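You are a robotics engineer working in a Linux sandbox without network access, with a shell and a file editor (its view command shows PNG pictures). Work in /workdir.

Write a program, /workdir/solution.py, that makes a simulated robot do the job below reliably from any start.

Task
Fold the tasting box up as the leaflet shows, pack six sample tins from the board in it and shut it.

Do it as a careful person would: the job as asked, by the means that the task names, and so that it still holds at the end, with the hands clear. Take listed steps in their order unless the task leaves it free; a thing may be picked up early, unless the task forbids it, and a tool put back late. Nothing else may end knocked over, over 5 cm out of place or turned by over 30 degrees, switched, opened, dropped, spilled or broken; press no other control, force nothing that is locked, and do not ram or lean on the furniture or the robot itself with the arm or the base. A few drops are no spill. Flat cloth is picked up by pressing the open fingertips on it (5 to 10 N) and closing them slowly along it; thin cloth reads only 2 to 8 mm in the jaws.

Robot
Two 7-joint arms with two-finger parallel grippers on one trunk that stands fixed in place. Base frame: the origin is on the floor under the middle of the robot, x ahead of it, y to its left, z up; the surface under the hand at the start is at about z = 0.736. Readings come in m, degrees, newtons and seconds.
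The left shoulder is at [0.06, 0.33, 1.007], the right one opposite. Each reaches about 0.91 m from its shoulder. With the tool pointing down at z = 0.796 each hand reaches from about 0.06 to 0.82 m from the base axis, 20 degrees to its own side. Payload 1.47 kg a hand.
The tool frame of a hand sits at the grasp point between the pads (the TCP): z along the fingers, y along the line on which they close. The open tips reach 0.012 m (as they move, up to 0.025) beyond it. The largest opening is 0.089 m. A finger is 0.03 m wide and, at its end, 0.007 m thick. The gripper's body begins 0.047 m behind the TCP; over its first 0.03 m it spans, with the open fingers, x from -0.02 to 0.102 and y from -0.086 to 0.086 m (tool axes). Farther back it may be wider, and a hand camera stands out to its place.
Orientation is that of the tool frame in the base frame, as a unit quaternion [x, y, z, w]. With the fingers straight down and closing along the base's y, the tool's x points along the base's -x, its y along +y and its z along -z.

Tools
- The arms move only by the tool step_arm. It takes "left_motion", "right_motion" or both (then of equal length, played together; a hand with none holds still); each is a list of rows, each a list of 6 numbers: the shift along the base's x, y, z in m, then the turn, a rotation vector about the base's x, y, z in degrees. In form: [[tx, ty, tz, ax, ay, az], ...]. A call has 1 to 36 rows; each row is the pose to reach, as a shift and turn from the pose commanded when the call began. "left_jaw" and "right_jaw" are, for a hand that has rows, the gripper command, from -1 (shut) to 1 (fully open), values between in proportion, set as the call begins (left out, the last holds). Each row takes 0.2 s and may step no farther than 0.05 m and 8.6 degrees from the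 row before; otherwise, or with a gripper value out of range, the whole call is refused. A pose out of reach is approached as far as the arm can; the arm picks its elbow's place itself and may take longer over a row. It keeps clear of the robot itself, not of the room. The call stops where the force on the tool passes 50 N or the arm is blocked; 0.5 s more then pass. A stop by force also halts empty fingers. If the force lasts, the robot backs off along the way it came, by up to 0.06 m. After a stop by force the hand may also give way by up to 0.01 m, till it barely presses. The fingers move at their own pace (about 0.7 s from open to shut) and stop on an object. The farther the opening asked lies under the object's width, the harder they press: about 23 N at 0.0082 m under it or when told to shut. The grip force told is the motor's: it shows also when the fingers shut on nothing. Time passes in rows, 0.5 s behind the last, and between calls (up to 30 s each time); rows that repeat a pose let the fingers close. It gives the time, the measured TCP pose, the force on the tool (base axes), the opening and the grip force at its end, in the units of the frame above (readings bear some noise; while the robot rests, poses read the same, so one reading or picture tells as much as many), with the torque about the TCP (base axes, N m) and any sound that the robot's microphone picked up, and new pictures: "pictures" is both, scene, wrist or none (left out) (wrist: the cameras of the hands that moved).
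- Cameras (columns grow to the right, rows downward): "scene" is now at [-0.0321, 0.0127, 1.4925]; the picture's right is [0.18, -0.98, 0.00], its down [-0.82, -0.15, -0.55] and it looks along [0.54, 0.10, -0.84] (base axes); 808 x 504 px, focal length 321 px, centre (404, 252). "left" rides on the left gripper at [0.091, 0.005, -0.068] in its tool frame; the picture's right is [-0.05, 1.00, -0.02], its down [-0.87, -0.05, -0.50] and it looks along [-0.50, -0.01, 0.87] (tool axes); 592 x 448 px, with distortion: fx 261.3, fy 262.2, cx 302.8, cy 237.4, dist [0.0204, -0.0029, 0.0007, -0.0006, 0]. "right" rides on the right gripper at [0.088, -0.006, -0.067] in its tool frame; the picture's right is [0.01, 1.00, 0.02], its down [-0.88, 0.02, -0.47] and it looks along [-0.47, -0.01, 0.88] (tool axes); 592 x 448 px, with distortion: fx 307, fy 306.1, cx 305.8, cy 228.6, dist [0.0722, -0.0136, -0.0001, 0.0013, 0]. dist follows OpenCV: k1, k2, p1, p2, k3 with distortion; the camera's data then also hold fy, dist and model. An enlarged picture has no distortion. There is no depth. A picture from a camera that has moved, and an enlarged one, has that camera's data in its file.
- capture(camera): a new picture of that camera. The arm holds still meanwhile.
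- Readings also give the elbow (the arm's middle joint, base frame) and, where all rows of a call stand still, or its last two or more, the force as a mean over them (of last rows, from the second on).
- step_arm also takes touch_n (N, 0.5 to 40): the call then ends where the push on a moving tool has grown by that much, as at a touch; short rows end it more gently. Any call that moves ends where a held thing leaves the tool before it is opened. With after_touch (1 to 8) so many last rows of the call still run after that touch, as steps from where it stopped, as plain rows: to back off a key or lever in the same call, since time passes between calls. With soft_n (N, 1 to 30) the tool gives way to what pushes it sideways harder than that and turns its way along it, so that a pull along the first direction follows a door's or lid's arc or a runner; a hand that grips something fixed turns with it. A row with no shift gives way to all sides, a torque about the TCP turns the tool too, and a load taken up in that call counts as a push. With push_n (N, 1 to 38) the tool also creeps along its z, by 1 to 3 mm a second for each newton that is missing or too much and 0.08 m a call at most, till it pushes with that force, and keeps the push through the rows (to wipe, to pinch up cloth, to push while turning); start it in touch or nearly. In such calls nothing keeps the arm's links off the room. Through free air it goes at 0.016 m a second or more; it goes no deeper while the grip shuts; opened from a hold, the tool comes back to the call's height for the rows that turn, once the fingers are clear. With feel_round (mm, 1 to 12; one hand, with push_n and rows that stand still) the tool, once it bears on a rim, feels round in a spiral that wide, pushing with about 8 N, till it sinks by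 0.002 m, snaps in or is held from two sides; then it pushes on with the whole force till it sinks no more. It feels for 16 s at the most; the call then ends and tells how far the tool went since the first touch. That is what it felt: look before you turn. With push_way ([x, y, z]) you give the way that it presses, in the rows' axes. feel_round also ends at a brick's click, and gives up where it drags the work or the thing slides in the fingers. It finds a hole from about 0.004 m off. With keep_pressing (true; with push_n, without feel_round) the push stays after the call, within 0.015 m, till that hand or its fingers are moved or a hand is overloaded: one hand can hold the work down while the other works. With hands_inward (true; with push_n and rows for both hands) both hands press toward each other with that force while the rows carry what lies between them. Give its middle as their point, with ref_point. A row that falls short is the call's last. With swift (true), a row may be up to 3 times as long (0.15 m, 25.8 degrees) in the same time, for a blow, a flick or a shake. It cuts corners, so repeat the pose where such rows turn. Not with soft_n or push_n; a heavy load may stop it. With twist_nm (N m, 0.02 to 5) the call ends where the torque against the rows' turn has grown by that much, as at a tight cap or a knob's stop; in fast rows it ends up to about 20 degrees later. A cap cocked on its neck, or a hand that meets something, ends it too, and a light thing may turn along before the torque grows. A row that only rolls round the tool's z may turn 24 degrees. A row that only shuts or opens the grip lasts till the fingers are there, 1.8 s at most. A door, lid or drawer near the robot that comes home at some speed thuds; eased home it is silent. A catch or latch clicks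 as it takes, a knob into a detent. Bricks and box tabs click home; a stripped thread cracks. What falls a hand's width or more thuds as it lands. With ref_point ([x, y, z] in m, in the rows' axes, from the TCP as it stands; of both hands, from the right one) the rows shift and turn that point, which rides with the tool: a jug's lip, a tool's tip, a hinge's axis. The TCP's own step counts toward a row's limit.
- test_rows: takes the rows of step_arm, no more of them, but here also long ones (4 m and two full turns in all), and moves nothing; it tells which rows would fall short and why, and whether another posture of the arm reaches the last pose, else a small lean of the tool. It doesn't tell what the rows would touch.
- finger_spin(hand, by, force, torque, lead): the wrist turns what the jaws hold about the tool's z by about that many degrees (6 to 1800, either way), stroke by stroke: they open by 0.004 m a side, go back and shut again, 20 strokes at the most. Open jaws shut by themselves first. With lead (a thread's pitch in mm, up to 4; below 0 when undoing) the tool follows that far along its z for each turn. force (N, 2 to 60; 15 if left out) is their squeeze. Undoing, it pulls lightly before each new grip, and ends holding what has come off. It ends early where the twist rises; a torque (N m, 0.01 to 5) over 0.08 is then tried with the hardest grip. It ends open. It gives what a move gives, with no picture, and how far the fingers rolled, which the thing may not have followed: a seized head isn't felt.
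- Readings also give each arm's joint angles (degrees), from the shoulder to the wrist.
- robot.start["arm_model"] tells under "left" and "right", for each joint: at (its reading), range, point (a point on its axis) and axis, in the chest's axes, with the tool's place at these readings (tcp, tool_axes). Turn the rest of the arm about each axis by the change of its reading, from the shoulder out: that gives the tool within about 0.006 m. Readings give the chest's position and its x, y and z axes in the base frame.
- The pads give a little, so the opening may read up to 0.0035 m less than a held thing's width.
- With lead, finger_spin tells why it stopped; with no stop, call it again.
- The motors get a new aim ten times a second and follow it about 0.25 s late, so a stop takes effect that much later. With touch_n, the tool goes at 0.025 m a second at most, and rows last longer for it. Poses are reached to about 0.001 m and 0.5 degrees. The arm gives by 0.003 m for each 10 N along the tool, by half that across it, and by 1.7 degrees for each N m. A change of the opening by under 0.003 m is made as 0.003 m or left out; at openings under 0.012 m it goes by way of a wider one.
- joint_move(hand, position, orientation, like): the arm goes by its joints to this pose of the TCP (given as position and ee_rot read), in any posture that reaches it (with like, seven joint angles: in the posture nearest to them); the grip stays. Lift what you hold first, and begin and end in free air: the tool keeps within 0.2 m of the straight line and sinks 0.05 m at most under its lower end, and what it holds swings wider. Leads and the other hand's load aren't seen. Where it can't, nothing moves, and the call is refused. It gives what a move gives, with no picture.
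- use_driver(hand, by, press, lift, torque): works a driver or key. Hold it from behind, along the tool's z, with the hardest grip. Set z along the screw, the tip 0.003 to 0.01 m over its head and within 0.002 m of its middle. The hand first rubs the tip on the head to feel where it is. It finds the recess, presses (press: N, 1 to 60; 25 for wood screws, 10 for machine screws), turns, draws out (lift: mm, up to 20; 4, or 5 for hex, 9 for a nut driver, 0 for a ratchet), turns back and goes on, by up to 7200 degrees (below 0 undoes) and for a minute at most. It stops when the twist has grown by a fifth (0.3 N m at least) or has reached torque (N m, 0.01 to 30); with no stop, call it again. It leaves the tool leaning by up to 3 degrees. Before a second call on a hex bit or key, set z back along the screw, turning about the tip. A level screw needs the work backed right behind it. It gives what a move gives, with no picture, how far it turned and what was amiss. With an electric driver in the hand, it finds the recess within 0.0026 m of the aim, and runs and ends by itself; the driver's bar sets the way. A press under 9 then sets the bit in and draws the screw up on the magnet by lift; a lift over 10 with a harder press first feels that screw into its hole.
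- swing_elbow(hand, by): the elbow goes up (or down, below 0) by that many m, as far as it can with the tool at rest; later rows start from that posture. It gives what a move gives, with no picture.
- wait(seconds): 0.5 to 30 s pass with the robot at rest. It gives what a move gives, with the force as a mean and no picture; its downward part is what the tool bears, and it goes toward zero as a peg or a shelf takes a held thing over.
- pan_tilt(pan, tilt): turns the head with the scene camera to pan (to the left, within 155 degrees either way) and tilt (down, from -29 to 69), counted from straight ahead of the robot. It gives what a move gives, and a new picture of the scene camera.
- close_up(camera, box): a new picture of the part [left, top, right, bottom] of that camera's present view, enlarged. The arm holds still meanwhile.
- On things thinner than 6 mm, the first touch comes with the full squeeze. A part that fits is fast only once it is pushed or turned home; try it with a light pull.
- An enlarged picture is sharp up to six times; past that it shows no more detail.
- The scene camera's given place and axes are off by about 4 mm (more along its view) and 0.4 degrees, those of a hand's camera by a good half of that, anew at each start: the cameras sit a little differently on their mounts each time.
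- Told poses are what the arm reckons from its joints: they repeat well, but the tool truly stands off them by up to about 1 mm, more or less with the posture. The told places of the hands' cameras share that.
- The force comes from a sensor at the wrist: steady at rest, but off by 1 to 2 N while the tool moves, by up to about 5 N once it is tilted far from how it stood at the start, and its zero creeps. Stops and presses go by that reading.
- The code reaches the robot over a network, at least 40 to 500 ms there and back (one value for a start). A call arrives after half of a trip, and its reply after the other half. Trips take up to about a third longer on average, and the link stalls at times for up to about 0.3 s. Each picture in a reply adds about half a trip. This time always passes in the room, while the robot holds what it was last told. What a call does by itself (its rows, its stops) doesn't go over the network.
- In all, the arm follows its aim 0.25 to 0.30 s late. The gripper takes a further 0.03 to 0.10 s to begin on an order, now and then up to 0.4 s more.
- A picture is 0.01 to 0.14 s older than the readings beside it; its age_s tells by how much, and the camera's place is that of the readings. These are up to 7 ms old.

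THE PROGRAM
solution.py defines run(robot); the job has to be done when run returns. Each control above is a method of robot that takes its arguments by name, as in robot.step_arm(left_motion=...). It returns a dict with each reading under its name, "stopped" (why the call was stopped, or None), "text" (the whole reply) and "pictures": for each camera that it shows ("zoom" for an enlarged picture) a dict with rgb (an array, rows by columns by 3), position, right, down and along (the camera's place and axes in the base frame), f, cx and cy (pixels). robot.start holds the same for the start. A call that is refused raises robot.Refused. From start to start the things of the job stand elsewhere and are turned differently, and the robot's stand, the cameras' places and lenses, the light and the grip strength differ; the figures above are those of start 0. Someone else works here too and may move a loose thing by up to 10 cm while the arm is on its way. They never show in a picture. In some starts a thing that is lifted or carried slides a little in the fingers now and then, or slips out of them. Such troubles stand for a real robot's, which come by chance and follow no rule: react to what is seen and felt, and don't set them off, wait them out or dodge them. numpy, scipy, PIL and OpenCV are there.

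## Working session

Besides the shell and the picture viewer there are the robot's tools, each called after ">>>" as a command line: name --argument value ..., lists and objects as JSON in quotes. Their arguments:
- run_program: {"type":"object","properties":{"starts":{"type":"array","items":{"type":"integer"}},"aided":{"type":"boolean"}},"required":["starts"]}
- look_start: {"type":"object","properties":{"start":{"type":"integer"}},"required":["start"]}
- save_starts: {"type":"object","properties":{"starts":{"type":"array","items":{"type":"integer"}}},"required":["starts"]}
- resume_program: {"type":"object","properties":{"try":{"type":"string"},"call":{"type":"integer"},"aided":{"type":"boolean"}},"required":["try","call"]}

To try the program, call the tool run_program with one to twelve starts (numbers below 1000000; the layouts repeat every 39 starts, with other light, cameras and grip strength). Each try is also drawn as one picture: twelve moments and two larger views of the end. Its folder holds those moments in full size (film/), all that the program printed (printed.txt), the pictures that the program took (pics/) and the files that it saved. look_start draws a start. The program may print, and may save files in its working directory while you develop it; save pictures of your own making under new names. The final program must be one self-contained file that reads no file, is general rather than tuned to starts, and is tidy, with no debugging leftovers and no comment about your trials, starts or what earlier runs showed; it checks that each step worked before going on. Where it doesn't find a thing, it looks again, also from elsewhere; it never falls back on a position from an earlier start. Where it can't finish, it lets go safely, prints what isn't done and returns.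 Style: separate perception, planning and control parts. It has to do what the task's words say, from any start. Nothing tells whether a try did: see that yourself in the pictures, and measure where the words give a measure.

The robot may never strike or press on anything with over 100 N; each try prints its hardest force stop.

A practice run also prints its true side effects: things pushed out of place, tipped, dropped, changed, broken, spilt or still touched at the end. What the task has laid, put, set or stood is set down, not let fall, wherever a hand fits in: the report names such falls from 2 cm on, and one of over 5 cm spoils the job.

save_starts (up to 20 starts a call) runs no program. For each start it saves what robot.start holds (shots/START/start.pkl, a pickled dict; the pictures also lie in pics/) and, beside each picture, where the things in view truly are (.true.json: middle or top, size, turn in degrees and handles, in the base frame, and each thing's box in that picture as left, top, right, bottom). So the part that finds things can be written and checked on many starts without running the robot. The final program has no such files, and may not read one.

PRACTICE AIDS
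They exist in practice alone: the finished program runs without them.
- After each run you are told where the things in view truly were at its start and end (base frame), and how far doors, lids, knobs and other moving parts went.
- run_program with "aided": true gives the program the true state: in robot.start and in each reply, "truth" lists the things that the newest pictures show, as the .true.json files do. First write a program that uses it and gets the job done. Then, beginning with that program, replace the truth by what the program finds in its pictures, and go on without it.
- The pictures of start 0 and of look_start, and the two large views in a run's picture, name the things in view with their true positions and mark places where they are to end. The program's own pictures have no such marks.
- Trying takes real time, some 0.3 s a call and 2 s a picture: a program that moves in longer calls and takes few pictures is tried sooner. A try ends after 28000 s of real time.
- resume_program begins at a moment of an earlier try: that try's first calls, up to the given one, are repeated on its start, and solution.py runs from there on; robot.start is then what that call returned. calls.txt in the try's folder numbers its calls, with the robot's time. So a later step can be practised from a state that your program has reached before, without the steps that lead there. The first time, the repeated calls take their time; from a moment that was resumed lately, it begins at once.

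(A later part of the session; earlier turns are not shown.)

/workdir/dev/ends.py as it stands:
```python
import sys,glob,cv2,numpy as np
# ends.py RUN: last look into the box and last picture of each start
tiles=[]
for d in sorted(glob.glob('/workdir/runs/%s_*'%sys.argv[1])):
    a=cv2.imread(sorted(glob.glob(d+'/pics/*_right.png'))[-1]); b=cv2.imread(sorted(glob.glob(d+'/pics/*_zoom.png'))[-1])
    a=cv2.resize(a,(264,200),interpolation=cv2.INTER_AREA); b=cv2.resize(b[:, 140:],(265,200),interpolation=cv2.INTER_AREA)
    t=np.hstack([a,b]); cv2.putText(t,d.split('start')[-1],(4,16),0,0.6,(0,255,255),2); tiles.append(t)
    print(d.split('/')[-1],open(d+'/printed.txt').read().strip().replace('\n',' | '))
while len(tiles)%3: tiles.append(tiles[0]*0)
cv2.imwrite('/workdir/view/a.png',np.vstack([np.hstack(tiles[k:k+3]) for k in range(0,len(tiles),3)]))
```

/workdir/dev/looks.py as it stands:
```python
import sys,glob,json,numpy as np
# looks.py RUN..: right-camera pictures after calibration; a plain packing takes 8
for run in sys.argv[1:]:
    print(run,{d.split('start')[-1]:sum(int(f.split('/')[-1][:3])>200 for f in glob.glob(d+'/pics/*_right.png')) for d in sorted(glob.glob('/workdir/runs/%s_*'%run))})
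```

```bash
cd /workdir && python3 dev/ends.py 091 && python3 dev/looks.py 091; wc solution.py; ls -la solution.py
```

```text
091_start129 The box is folded, packed and shut.
091_start139 The box is folded, packed and shut.
091_start140 The box is folded, packed and shut.
091_start141 The box is folded, packed and shut.
091_start142 The box is folded, packed and shut.
091_start144 The box is folded, packed and shut.
091_start145 The box is folded, packed and shut.
091_start146 The box is folded, packed and shut.
091_start147 The box is folded, packed and shut.
091_start149 The box is folded, packed and shut.
091_start151 The box is folded, packed and shut.
091 {'129': 8, '139': 8, '140': 8, '141': 8, '142': 8, '144': 8, '145': 8, '146': 8, '147': 8, '149': 8, '151': 8}
 1818 10317 85464 solution.py
-rw-r--r-- 1 agent agent 85464 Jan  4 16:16 solution.py
```

View /workdir/view/a.png

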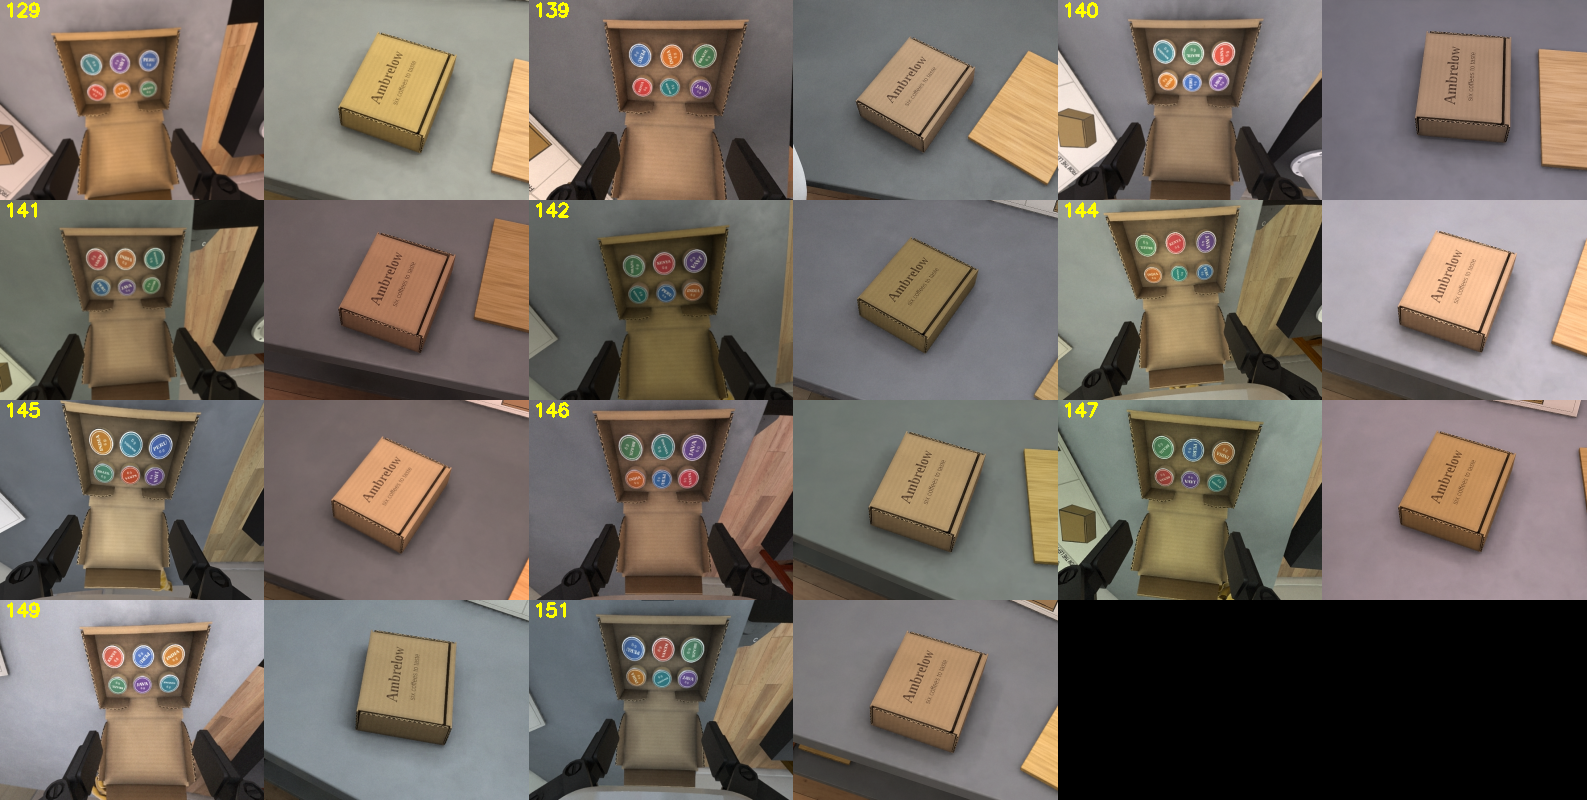

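```bash
cd /workdir; ls; ls src dev view | head -150
```

```text
__pycache__
bak
dev
pics
runs
shots
solution.py
src
start0
view
dev:
a_old.py
aid.py
boards.py
build.sh
cal.py
comp.py
curl.py
cyl.py
d_old.py
drop.py
e1.py
e10.py
e11.py
e12.py
e2.py
e3.py
e4.py
e5.py
e6.py
e7.py
e8.py
e9.py
ed.py
ends.py
ex.sh
far.py
fits.py
full.py
gl.py
job1.py
job2.py
last.sh
lg.sh
lib0.py
looks.py
maps.py
mk.sh
mos.py
p1.py
p2.py
p3.py
p4.py
rect.py
resid.py
rs.py
slip.py
slow.py
spy.py
sum.sh
survey.py
t1.py
t2.py
t3.py
t4.py
t5.py
tl.sh
top.py
w139.py
wood.py
zs.py

src:
a_geometry.py
b_perception.py
c_planning.py
c_ways.py
d_control.py
e_job.py

view:
a.png
b.png
sv0.png
sv12.png
sv24.png
sv36.png
```

```bash
cd /workdir && sed -n 1,620p solution.py
```

```text
"""Fold the tasting box, pack six sample tins in it and shut it.

Lengths are in mm and angles in degrees. The box frame has its origin on the table under the
middle of the box's floor, U toward the lid, V to the left of U and Z up.
"""
import re
from collections import namedtuple
from contextlib import suppress
from itertools import product

import cv2
import numpy as np
from scipy import ndimage, optimize
from scipy.spatial.transform import Rotation

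# ======================================================================================
# Geometry
# ======================================================================================

U, V, Z = np.eye(3)
Pose = namedtuple("Pose", "p R")


class Failure(Exception):
    """A step of the job did not work."""


def sin(angle):
    return np.sin(np.radians(angle))


def cos(angle):
    return np.cos(np.radians(angle))


def bearing(vector):
    return np.degrees(np.arctan2(vector[1], vector[0]))


def wrap(angle):
    return (angle + 180) % 360 - 180


def unit(vector):
    return np.asarray(vector, float) / np.linalg.norm(vector)


def apart(a, b):
    """The distance between two points, seen from above."""
    return np.linalg.norm(np.subtract(a[:2], b[:2]))


def circle(middle, radius):
    return middle[:2] + radius * np.array([(cos(angle), sin(angle)) for angle in range(0, 360, 20)])


def rotation(vector):
    return cv2.Rodrigues(np.radians(np.asarray(vector, float)))[0]


def turn(axis, angle):
    return rotation(unit(axis) * angle)


def turn_between(R0, R1):
    return Rotation.from_matrix(R1 @ R0.T).as_rotvec(degrees=True)


def sweep(first, last, step):
    """Evenly spaced values from first to last, at most step apart."""
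    return np.linspace(first, last, int(np.ceil(abs(last - first) / step)) + 1)


def attitude(camera, toward=U, lean=0):
    """Fingers down with the hand camera on the given side, the wrist then leant toward a side."""
    x = unit(camera)
    return turn(np.cross(Z, toward), lean) @ np.column_stack([x, np.cross(-Z, x), -Z])


class Frame:
    """An upright frame on the table."""

    def __init__(self, origin, yaw):
        self.origin, self.yaw, self.R = np.array(origin, float), yaw, turn(Z, yaw)

    def world(self, points):
        return self.origin + np.asarray(points, float) @ self.R.T

    def local(self, points):
        return (np.asarray(points, float) - self.origin) @ self.R

    def pose(self, pose):
        return Pose(self.world(pose.p), self.R @ pose.R)

    def where(self, pose, spot=(0, 0, 0)):
        return self.local(pose.p + pose.R @ np.asarray(spot, float))


OPEN = 89.0


def tip_reach(gap):
    """How far the fingertips stand beyond the tool centre point at this opening."""
    return np.sqrt(55 ** 2 - (gap / 2 - 9) ** 2) - 30


def finger_points(gap):
    """Corner points of both fingers in the tool frame."""
    tip, half = tip_reach(gap), gap / 2
    corners = [(15, half, tip), (15, half + 6, tip), (8, half + 12.7, tip - 8),
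               (15, half + 6, tip - 24), (8, half + 12.7, tip - 24)]
    return np.array([(x * a, y * b, z) for x, y, z in corners for a in (1, -1) for b in (1, -1)])


def lowest_spot(R, gap):
    points = finger_points(gap)
    height = (points @ R.T)[:, 2]
    return points[height < height.min() + 0.3].mean(0)


def pad_spot(R, side, gap):
    """The lower edge of the pad of the finger that is on the given side."""
    return np.array([0, np.sign(R[:, 1] @ side) * gap / 2, tip_reach(gap)])


class Flap:
    """A flap that lies flat at first: a point of its crease, the way it points and its length."""

    def __init__(self, u, v, out, length):
        self.crease, self.out, self.length = np.array([u, v, CARD / 2]), out, length

    def ray(self, angle):
        return self.out * cos(angle) + Z * sin(angle)


CARD = 3.0
SIDES = {1: "left", -1: "right"}
Panel = namedtuple("Panel", "parent axis outline")


def mirrored(*half):
    return [*half, *[(u, -v) for u, v in reversed(half)]]


def cut_blank():
    """The panels of the flat blank, parents first. Each outline begins on the panel's crease."""
    panels = {
        "floor": (None, U, mirrored((-69, 86.5), (69, 86.5))),
        "front wall": ("floor", -U, mirrored((-69, 87.5), (-117.3, 87.5))),
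        "rim": ("front wall", -U, mirrored((-117.3, 85), (-123.6, 85))),
        "inner wall": ("rim", -U, mirrored((-123.6, 84), (-169, 80.5))),
        "back wall": ("floor", U, mirrored((69, 87.5), (117.3, 87.5))),
        "lid": ("back wall", U, mirrored((117.3, 82.3), (246.3, 82.3))),
        "tuck": ("lid", U, mirrored((245, 77.5), (286, 66))),
    }
    for sign, side in SIDES.items():
        pieces = {
            "side": ("floor", sign * V, [(-65.5, 86.5), (-65.5, 134.7), (65.5, 134.7), (65.5, 86.5)]),
            "front ear": (f"{side} side", -U, [(-65.5, 89), (-65.5, 132.5), (-104, 132.5), (-124.7, 122), (-124.7, 89)]),
            "back ear": (f"{side} side", U, [(65.5, 89), (65.5, 132.5), (102.5, 132.5), (122, 122), (122, 89)]),
            "tab": ("inner wall", -U, [(-168.5, 32), (-172, 33), (-172, 62), (-168.5, 63)]),
            "wing": ("lid", sign * V, [(123.5, 82.3), (135, 100), (149, 112), (167, 121.7), (224.5, 121.7), (239, 82.3)]),
        }
        for name, (parent, out, outline) in pieces.items():
            panels[f"{side} {name}"] = (parent, out, [(u, sign * v) for u, v in outline])
    return {name: Panel(parent, np.cross(out, Z), np.array([(u, v, CARD / 2) for u, v in outline]))
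            for name, (parent, out, outline) in panels.items()}


PANELS = cut_blank()
FRONT_STATES = {state: dict(zip(("front wall", "rim", "inner wall"), angles)) for state, angles in {
    "flat": (0, 0, 0), "creased": (41, 6, 15), "curled": (51, 52, 66), "down": (90, 90, 90)}.items()}
LID_STATES = {state: dict(zip(("back wall", "lid"), angles)) for state, angles in {
    "flat": (0, 0), "lifted": (24, 0), "raised": (43, 0), "sprung": (50, 40), "ajar": (85, 70), "shut": (88, 92)}.items()}


class Box(Frame):
    """Where the box is, how far each panel is folded against its parent, and which panels can still swing."""

    def __init__(self, origin, yaw, folds=None, loose=()):
        super().__init__(origin, yaw)
        self.folds, self.loose = folds or dict.fromkeys(PANELS, 0.0), sorted(loose)

    def at(self, origin, yaw):
        return Box(origin, yaw, self.folds, self.loose)

    def moved(self, x, y, yaw):
        return self.at(self.origin + (x, y, 0), self.yaw + yaw)

    def bent(self, folds):
        return Box(self.origin, self.yaw, {**self.folds, **folds}, {*self.loose, *folds})

    def squared(self, names):
        return Box(self.origin, self.yaw, {**self.folds, **dict.fromkeys(names, 90.0)}, set(self.loose) - set(names))

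    @property
    def level(self):
        return self.origin[2]

    @property
    def has_tray(self):
        return self.folds["inner wall"] > 80

    def beyond_walls(self, points):
        """How far points lie outside the line of the walls, seen from above; negative inside the box."""
        return (np.abs(self.local(points)[..., :2]) - (66, 86.5)).max(-1)

    def holds(self, point):
        return self.beyond_walls(point) < 0

    def has_room_at(self, point):
        """Whether a tin that stands there is inside and clear of the lid's flaps."""
        u, v, _ = self.local(point)
        return -33 < u < 46 and abs(v) < 59

    def panel_poses(self):
        """For each panel, the motion that takes it from the flat blank to its place in the room."""
        poses = {None: Pose(self.origin, self.R)}
        for name, panel in PANELS.items():
            parent, crease = poses[panel.parent], panel.outline[0]
            R = parent.R @ rotation(panel.axis * self.folds[name])
            poses[name] = Pose(parent.p + (parent.R - R) @ crease, R)
        return [poses[name] for name in PANELS]

    def slabs(self):
        """The corners of each panel, on both of its faces."""
        return [p + np.vstack([panel.outline - Z * CARD / 2, panel.outline + Z * CARD / 2]) @ R.T
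                for panel, (p, R) in zip(PANELS.values(), self.panel_poses())]


# ======================================================================================
# Perception
# ======================================================================================

def lookup(image, places):
    """The image's values at (column, row) places, NaN outside of it."""
    flat = places.reshape(len(places), -1, 2).astype(np.float32)
    values = cv2.remap(image.astype(np.float32), flat, None, cv2.INTER_LINEAR, borderValue=np.nan)
    return values.reshape(places.shape[:-1])


def shadow(points, eye, level):
    """Where the rays from the eye through the points meet a level plane."""
    rays = points - eye
    return eye[:2] + rays[..., :2] * (level - eye[2]) / np.minimum(rays[..., 2:], -1e-3)


class Grid:
    """A rectangle of the table, cut into square cells."""

    def __init__(self, low, high, cell):
        self.low, self.cell = np.array(low, float), cell
        self.points = np.stack(np.meshgrid(*[np.arange(a, b, cell) for a, b in zip(low, high)]), -1)

    def at(self, image, points):
        return lookup(image, (points[..., :2] - self.low) / self.cell)

    def cover(self, shapes):
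        """Marks the cells under the convex hulls of the given sets of points."""
        mask = np.zeros(self.points.shape[:2], np.uint8)
        for points in shapes:
            places = np.clip((points[:, :2] - self.low) / self.cell, -2e4, 2e4) * 16
            cv2.fillConvexPoly(mask, cv2.convexHull(places.round().astype(np.int32)), 1, shift=4)
        return mask


TABLE = Grid((120, -520), (1080, 960), 4)


class View:
    """A picture and its camera. mount is the camera's error of place and turn, in its own axes."""

    def __init__(self, picture, mount, hiders=()):
        self.picture, self.mount, self.hiders = picture, mount, hiders
        red, green, blue = np.log(cv2.GaussianBlur(picture["rgb"].astype(np.float32), (0, 0), 0.8) + 4).transpose(2, 0, 1)
        self.warmth, self.light, self.white = red - blue, green, np.minimum(np.minimum(red, green), blue)

    def camera(self, mount=None):
        mount = self.mount if mount is None else mount
        R = np.column_stack([self.picture[axis] for axis in ("right", "down", "along")])
        return Pose(np.array(self.picture["position"]) * 1000 + R @ mount[:3], R @ rotation(mount[3:]))

    def project(self, points):
        lens, (eye, R) = self.picture, self.camera()
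        x, y, depth = np.moveaxis((points - eye) @ R, -1, 0)
        x, y = (np.clip(a / np.maximum(depth, 1), -1.6, 1.6) for a in (x, y))
        k1, k2, p1, p2, k3 = np.zeros(5) if lens.get("dist") is None else lens["dist"]
        r = x * x + y * y
        radial = 1 + r * (k1 + r * (k2 + r * k3))
        x, y = x * radial + 2 * p1 * x * y + p2 * (r + 2 * x * x), y * radial + 2 * p2 * x * y + p1 * (r + 2 * y * y)
        return np.stack([lens["cx"] + lens["f"] * x, lens["cy"] + (lens.get("fy") or lens["f"]) * y], -1) - 0.5

    def at(self, image, points, level):
        """The image's values at (x, y) points of a level plane."""
        return lookup(image, self.project(np.insert(points.astype(float), 2, level, -1)))

    def cover(self, grid, solids, level):
        """Marks the cells that lie behind the given solids."""
        eye = self.camera().p
        return grid.cover([shadow(points, eye, level) for points in solids])


class Table:
    """A map of the table top, which is known by its even grey."""

    def __init__(self, view, level):
        self.view, self.level, self.clear = view, level, None
        warmth, light = (view.at(image, TABLE.points, level) for image in (view.warmth, view.light))
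        slope = sum(ndimage.gaussian_gradient_magnitude(image, 0.8) for image in (warmth, light))
        labels, count = ndimage.label(ndimage.binary_opening(slope < 0.035, iterations=2))
        x, y = np.moveaxis(TABLE.points, -1, 0)
        middle = (labels > 0) & (np.abs(x - 560) < 180) & (np.abs(y - 250) < 450)
        if not middle.any():
            raise Failure("the table is out of sight")
        middle &= warmth < np.percentile(warmth[middle], 15) + 0.1
        index = np.arange(count + 1)
        colours = np.transpose([ndimage.mean(np.nan_to_num(image), labels, index) for image in (warmth, light)])
        self.grey, self.light = colours[np.bincount(labels[middle]).argmax()]
        alike = (np.abs(colours - (self.grey, self.light)) < (0.08, 0.28)).all(1) & np.isin(index, labels[middle])
        self.bare = ndimage.binary_dilation(alike[labels], iterations=2)
        self.top = TABLE.cover([TABLE.points[self.bare]]) > 0
        self.inside = signed_distance(self.top)

    def mark_obstacles(self, box):
        """Everything on the table but the box is to be kept clear of."""
        own = ndimage.binary_dilation(self.view.cover(TABLE, box.slabs(), self.level), iterations=3)
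        self.clear = signed_distance(~ndimage.binary_opening(self.top & ~self.bare & ~own, iterations=4))


def signed_distance(mask):
    return (ndimage.distance_transform_edt(mask) - ndimage.distance_transform_edt(~mask)) * TABLE.cell


class Outline:
    """What a picture tells of the box: brown card against the grey table, seen on the table's plane."""

    CONTRAST = 0.5

    def __init__(self, view, grid, level, table):
        self.view, self.grid, self.level, self.eye = view, grid, level, view.camera().p
        warmth = view.at(view.warmth, grid.points, level)
        self.seen = np.isfinite(warmth) & (view.cover(grid, view.hiders, level) == 0)
        self.seen &= TABLE.at(table.inside, grid.points) > 0
        if table.clear is not None:
            self.seen &= TABLE.at(table.clear, grid.points) > 3
        if self.seen.sum() < 500:
            raise Failure("the box is out of sight")
        warmth -= np.percentile(warmth[self.seen], 20)
        card = np.interp(warmth / self.CONTRAST, [0.25, 0.65, 1.7, 2.1], [-1, 1, 1, 0])
        self.card = np.where(self.seen, card, 0).astype(np.float32)

    def cover(self, box):
        return self.view.cover(self.grid, box.slabs(), self.level)

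    def score(self, box):
        """The area of card that this box would explain, less the bare table that it would hide."""
        return float(self.card[self.cover(box) > 0].sum()) * self.grid.cell ** 2

    def search(self, box):
        """The best place and turn anywhere on the grid for a box that is folded like this one."""
        half, best = 320, (-np.inf, box)
        patch = Grid(box.origin[:2] - half, box.origin[:2] + half + 1, self.grid.cell)
        card = np.pad(self.card, half // self.grid.cell)
        for yaw in range(-120, 240, 4):
            shape = self.view.cover(patch, box.at(box.origin, yaw).slabs(), self.level)
            fringe = cv2.dilate(shape, np.ones((11, 11))) - shape
            pattern = (shape / shape.sum() - 0.7 * fringe / fringe.sum()).astype(np.float32)
            _, score, _, (column, row) = cv2.minMaxLoc(cv2.matchTemplate(card, pattern, cv2.TM_CCORR))
            if score > best[0]:
                best = score, box.at([*self.grid.points[row, column], self.level], yaw)
        return best[1]

    def edges(self, box, reach):
        """Points of the box's outline, and where the picture has an edge within reach of each."""
        panel, spots = EDGE_PANELS, EDGE_SPOTS
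        low, high, ahead, middle = (shadow(place(box, panel, spots[:, k]), self.eye, self.level) for k in range(4))
        along = (ahead - high) / (np.linalg.norm(ahead - high, axis=1, keepdims=True) + 1e-9)
        normal = along[:, ::-1] * (1, -1)
        normal *= np.sign(((low + high - 2 * middle) * normal).sum(1, keepdims=True))
        upper = ((high - low) * normal).sum(1, keepdims=True) > 0
        point, spots = np.where(upper, high, low), np.where(upper, spots[:, 1], spots[:, 0])

        def probe(image, offsets):
            return self.grid.at(image, point[:, None] + normal[:, None] * np.array(offsets)[:, None])

        keep = (probe(self.cover(box), (2.5, 5, 8)) < 0.5).all(1) & (probe(self.seen, (-5, 0, 5)) > 0.5).all(1)
        if keep.sum() < 20:
            raise Failure("too little of the box is in sight")
        panel, spots, point, normal, along = (a[keep] for a in (panel, spots, point, normal, along))
        blur = max(0.8, 1.3 * np.linalg.norm(box.origin - self.eye) / self.view.picture["f"])
        offsets = np.arange(-reach - 3 * blur, reach + 3 * blur, blur / 4)
        line = point[:, None] + normal[:, None] * offsets[:, None]
        profile = np.mean([self.view.at(self.view.warmth, line + k * along[:, None], self.level) for k in (-1.5, 0, 1.5)], 0)
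        fall = -ndimage.gaussian_filter1d(profile / self.CONTRAST, 4, order=1, mode="nearest") * 4
        fall = np.where(np.abs(offsets) <= reach + blur, np.nan_to_num(fall), 0)
        near = np.abs(offsets - offsets[fall.argmax(1), None]) < 2 * blur
        peak = np.maximum(fall - 0.7 * fall.max(1, keepdims=True), 0) * near
        found = point + normal * (peak @ offsets / (peak.sum(1) + 1e-9))[:, None]
        rays = (np.insert(found, 2, self.level, 1) - self.eye) @ self.view.camera().R
        return Edges(self.view, panel, spots, normal, rays, fall.max(1) > 0.1)

    def fit(self, box, span, play):
        """The box adjusted to the edges within a span of its outline, and the share of these that are then within the play."""
        doubt = np.array([span / 10, span / 10, span / 20] + [3] * len(box.loose))

        def varied(change):
            return box.moved(*change[:3]).bent({name: box.folds[name] + c for name, c in zip(box.loose, change[3:])})

        change = np.zeros(len(doubt))
        for reach in np.geomspace(span, play + 0.5, 3):
            edges = self.edges(varied(change), reach)
            change = robust_fit(lambda c: edges.misses(varied(c)), change, doubt, reach / np.array([2, 3, 5, 5]))
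        return varied(change), np.mean(edges.found & (np.abs(edges.misses(varied(change))) < play))


class Edges(namedtuple("Edges", "view panel spots normal rays found")):
    """Spots of the box's panels, each with the ray on which a camera saw the edge there."""

    FRINGE = 0.4

    def misses(self, box, mount=None):
        (eye, R), level = self.view.camera(mount), box.level
        miss = shadow(eye + self.rays @ R.T, eye, level) - shadow(place(box, self.panel, self.spots), eye, level)
        return ((miss * self.normal).sum(1) - self.FRINGE) * self.found


def edge_samples():
    """Spots along all panel edges: on the lower face, on the upper one, a step ahead, and the panel's middle."""
    panels, spots = [], []
    for index, (_, _, outline) in enumerate(PANELS.values()):
        for a, b in zip(outline, np.roll(outline, -1, 0)):
            count = int(np.linalg.norm(b - a) / 6)
            for k in range(count):
                spot, half = a + (b - a) * (k + 0.5) / count, Z * CARD / 2
                panels.append(index)
                spots.append([spot - half, spot + half, spot + half + unit(b - a), outline.mean(0)])
    return np.array(panels), np.array(spots)


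EDGE_PANELS, EDGE_SPOTS = edge_samples()


def place(box, panel, spots):
    """Where spots of the flat blank, each on its panel, are in the room."""
    p, R = (np.array(part)[panel] for part in zip(*box.panel_poses()))
    return p + np.einsum("nij,nj->ni", R, spots)


def robust_fit(misses, values, doubt, scales):
    """The values, each held near 0 by its doubt, that miss least. Misses far beyond the scale hardly pull."""
    for scale in scales:
        now = misses(values)
        slopes = np.array([(misses(values + step) - now) / 0.01 for step in 0.01 * np.eye(len(values))])
        pulls = slopes / (1 + (now / scale) ** 2)
        values = values - np.linalg.solve(pulls @ slopes.T + np.diag(doubt ** -2), pulls @ now + values / doubt ** 2)
    return values


TIN_RADIUS, TIN_HEIGHT, BOARD_HEIGHT = 18.5, 21, 10
RING_RADII = (15, 16.5, 18)
TIN_AREA = np.array([(240, -420), (840, 380)])


def find_rings(view, low, high, level):
    """The middles of the tins' lids on a level plane. A lid has a white ring round its coloured label."""
    grid = Grid(low, high, 1)
    white = view.at(view.white, grid.points, level)
    white[view.cover(grid, view.hiders, level) > 0] = np.nan
    white = cv2.GaussianBlur(white, (0, 0), 0.8)

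    def around(radius):
        shifts = [np.float32([[1, 0, -x], [0, 1, -y]]) for x, y in circle((0, 0), radius)]
        return np.array([cv2.warpAffine(white, shift, white.shape[::-1], borderValue=np.nan) for shift in shifts])

    sure, strength = np.zeros((2, *white.shape))
    for radius in RING_RADII:
        rim = around(radius)
        inward, outward = (np.clip(np.nan_to_num(rim - around(radius + d)), -0.1, 0.5) for d in (-4, 4.5))
        sure = np.maximum(sure, (inward > 0.1).mean(0) * ((outward > 0.05).mean(0) > 0.2))
        strength = np.maximum(strength, (inward + outward).mean(0))
    strength = cv2.GaussianBlur(strength, (0, 0), 1)
    peaks, rings = (sure > 0.7) & (strength > 0.2) & (strength == ndimage.maximum_filter(strength, 21)), []
    for ring in grid.points[peaks][np.argsort(-strength[peaks])]:
        dim, bright = np.nanpercentile(np.fmax.reduce([grid.at(white, circle(ring, r)) for r in RING_RADII]), (15, 85))
        evenly_white = dim - (bright - dim) > np.nanmedian(white) - 0.6
        if evenly_white and all(apart(ring, other) > 31 for other in rings):
            rings.append(ring)
    return rings


class TinFit:
    """Finds a tin in any attitude by its edges. A guess is a row: its middle and its axis, whose length is its scale."""

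    def __init__(self, views, known):
        self.views, self.known, self.random = views, known, np.random.default_rng(0)

    @staticmethod
    def edge_field(view, blur):
        """For each pixel a complex number: its angle is twice that of the slope, its size the edge's clearness."""
        down, right = np.gradient(cv2.GaussianBlur(np.log(view.picture["rgb"] + np.float32(20)), (0, 0), 0.9), axis=(0, 1))
        slope = ((right + 1j * down) ** 2).mean(2)
        slope /= np.sqrt(np.abs(slope)) + 1e-6
        size = ndimage.maximum_filter(ndimage.gaussian_filter(np.abs(slope), blur), 5)
        return np.pad(ndimage.gaussian_filter(slope, blur) / (size + 0.04), 1)

    @staticmethod
    def arcs(view, guesses):
        """How squarely each guess's label faces the camera, and a function that draws lines on the guesses."""
        middle, axis = guesses[:, None, :3], guesses[:, None, 3:]
        size, sight = np.linalg.norm(axis, axis=2, keepdims=True), view.camera().p - middle
        side = np.cross(axis, sight)
        side *= size / np.linalg.norm(side, axis=2, keepdims=True)
        front = np.cross(side, axis) / size

        def arc(angles, height, radius=1.0):
            angles = np.array(angles)[:, None]
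            return view.project(middle + TIN_RADIUS * radius * (cos(angles) * side + sin(angles) * front)
                                + TIN_HEIGHT / 2 * height * axis)

        return (axis * sight).sum(2, keepdims=True) / size / np.linalg.norm(sight, axis=2, keepdims=True), arc

    @staticmethod
    def support(field, lines):
        """How well the picture's edges follow the lines, from -1 to 1. Edges of one direction alone count little."""
        way = np.hstack([np.diff(line @ (1, 1j)) for line in lines]) + 1e-9
        middles = np.hstack([line[:, 1:] + line[:, :-1] for line in lines]) / 2
        column, row = np.clip(middles + 1.5, 0, np.array(field.shape[::-1]) - 1).astype(int).T
        found = -(field[row, column].T * way.conj() / way).real
        slant = np.angle(way / way[:, 4:5])
        one, other = (np.average(found, 1, np.abs(way) * share(slant) ** 2 + 1e-9) for share in (np.cos, np.sin))
        return (one + other + np.minimum(one, other)) / 3

    def scores(self, guesses, fields):
        total, along = 0, np.linspace(-1, 1, 4)[:, None]
        for view, field in zip(self.views, fields):
            facing, arc = self.arcs(view, guesses)
            total += self.support(field, [arc(range(0, 361, 20), np.sign(facing)), arc(range(0, 181, 20), -np.sign(facing)),
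                                          arc([0], along), arc([180], along)])
        return total / len(self.views)

    def best(self, guesses):
        """Vary the better ones of the guesses, ever more finely. Gives the best score and its guess."""
        for blur, spread in ((2.5, 2), (2.5, 1.4), (1.8, 1), (1.3, 0.6), (1, 0.3), (1, 0)):
            for tin in self.known:
                guesses = guesses[np.linalg.norm((guesses[:, :3] - tin) * (1, 1, 1.7), axis=1) > 26]
            fields = [self.edge_field(view, blur) for view in self.views]
            scores = np.concatenate([self.scores(part, fields) for part in np.array_split(guesses, len(guesses) // 5000 + 1)])
            guesses = np.repeat(guesses[np.argsort(-scores)[:300]], 20, 0)
            guesses += self.random.normal(0, spread, guesses.shape) * (1, 1, 1, 0.06, 0.06, 0.06)
            size = np.linalg.norm(guesses[:, 3:], axis=1, keepdims=True)
            guesses[:, 3:] *= np.clip(size, 0.92, 1.1) / size
        return scores.max(), guesses[0]

    def pose(self, place):
        """The middle of the tin near a place and its axis toward the label, or None."""
        count = 150000
        score, guess = self.best(np.hstack([place + self.random.uniform((-22, -22, -19), (22, 22, 15), (count, 3)),
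                                            Rotation.random(count, 0).apply(Z)]))
        label = 0
        for view in self.views:
            facing, arc = self.arcs(view, guess[None])
            face, angles = np.sign(facing), range(0, 361, 20)
            white = np.array([lookup(view.white, arc(angles, face, radius))[0] for radius in sweep(0.55, 0.88, 0.03)])
            ringed = np.mean(white[5:].max(0) - white[:5].min(0) > 0.15)
            label += facing.item() * (ringed - 0.7 * self.support(self.edge_field(view, 1), [arc(angles, face)])[0])
        return (guess[:3], unit(guess[3:]) * np.sign(label)) if score > 0.27 else None


class Eyes:
    """Takes the pictures and finds the table, the box and the tins in them."""

    def __init__(self, robot, hiders):
        self.robot, self.hiders = robot, hiders
        self.mounts = {camera: np.zeros(6) for camera in ("scene", "left", "right")}
        self.table, self.play = None, 6

    def view(self, camera):
        picture = self.robot.capture(camera=camera)["pictures"][camera]
        return View(picture, self.mounts[camera], self.hiders() if camera == "scene" else ())

    def zoom(self, points, margin=30):
        """An enlarged picture of the part of the scene that holds the points."""
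        wide = self.table.view
        size = np.array(wide.warmth.shape[::-1])
        places = wide.project(np.vstack([points + margin * way for way in (U, -U, V, -V)]))
        half = size / 2 * np.clip((np.ptp(places, axis=0) / size).max(), 1 / 6, 1)
        middle = np.clip((places.min(0) + places.max(0)) / 2, half, size - half)
        reply = self.robot.close_up(camera="scene", box=[int(a) for a in (*(middle - half), *(middle + half))])
        return View(reply["pictures"]["zoom"], self.mounts["scene"], self.hiders())

    def outline(self, box, view=None):
        corners = np.vstack(box.slabs() + Box(box.origin, box.yaw).slabs())
        view = view or self.zoom(corners)
        ground = shadow(corners, view.camera().p, box.level)
        return Outline(view, Grid(ground.min(0) - 40, ground.max(0) + 40, 1.5), box.level, self.table)

    def survey(self, box):
        """Map the table and find the box anywhere on it. Its big flaps may have sprung to another state."""
        self.table = Table(self.view("scene"), box.level)
        wide, best, found = Outline(self.table.view, TABLE, box.level, self.table), 0.45, None
        states = [folds for folds in (*FRONT_STATES.values(), *LID_STATES.values()) if folds.keys() & box.loose]
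        for folds in ({}, *states):
            with suppress(Failure):
                rough = wide.search(box.bent(folds))
                fitted, agreement = self.outline(rough).fit(rough, 12, self.play)
                if agreement > best:
                    best, found = agreement + 0.1, fitted
            if best > 0.8:
                break
        if found is None:
            raise Failure("the box was not found")
        self.table.mark_obstacles(found)
        return found

    def track(self, box, span):
        """Where the box is now, or None if it has moved by more than the span. Behind an arm it is taken to stay."""
        try:
            found, agreement = self.outline(box).fit(box, span, self.play)
        except Failure:
            return box
```

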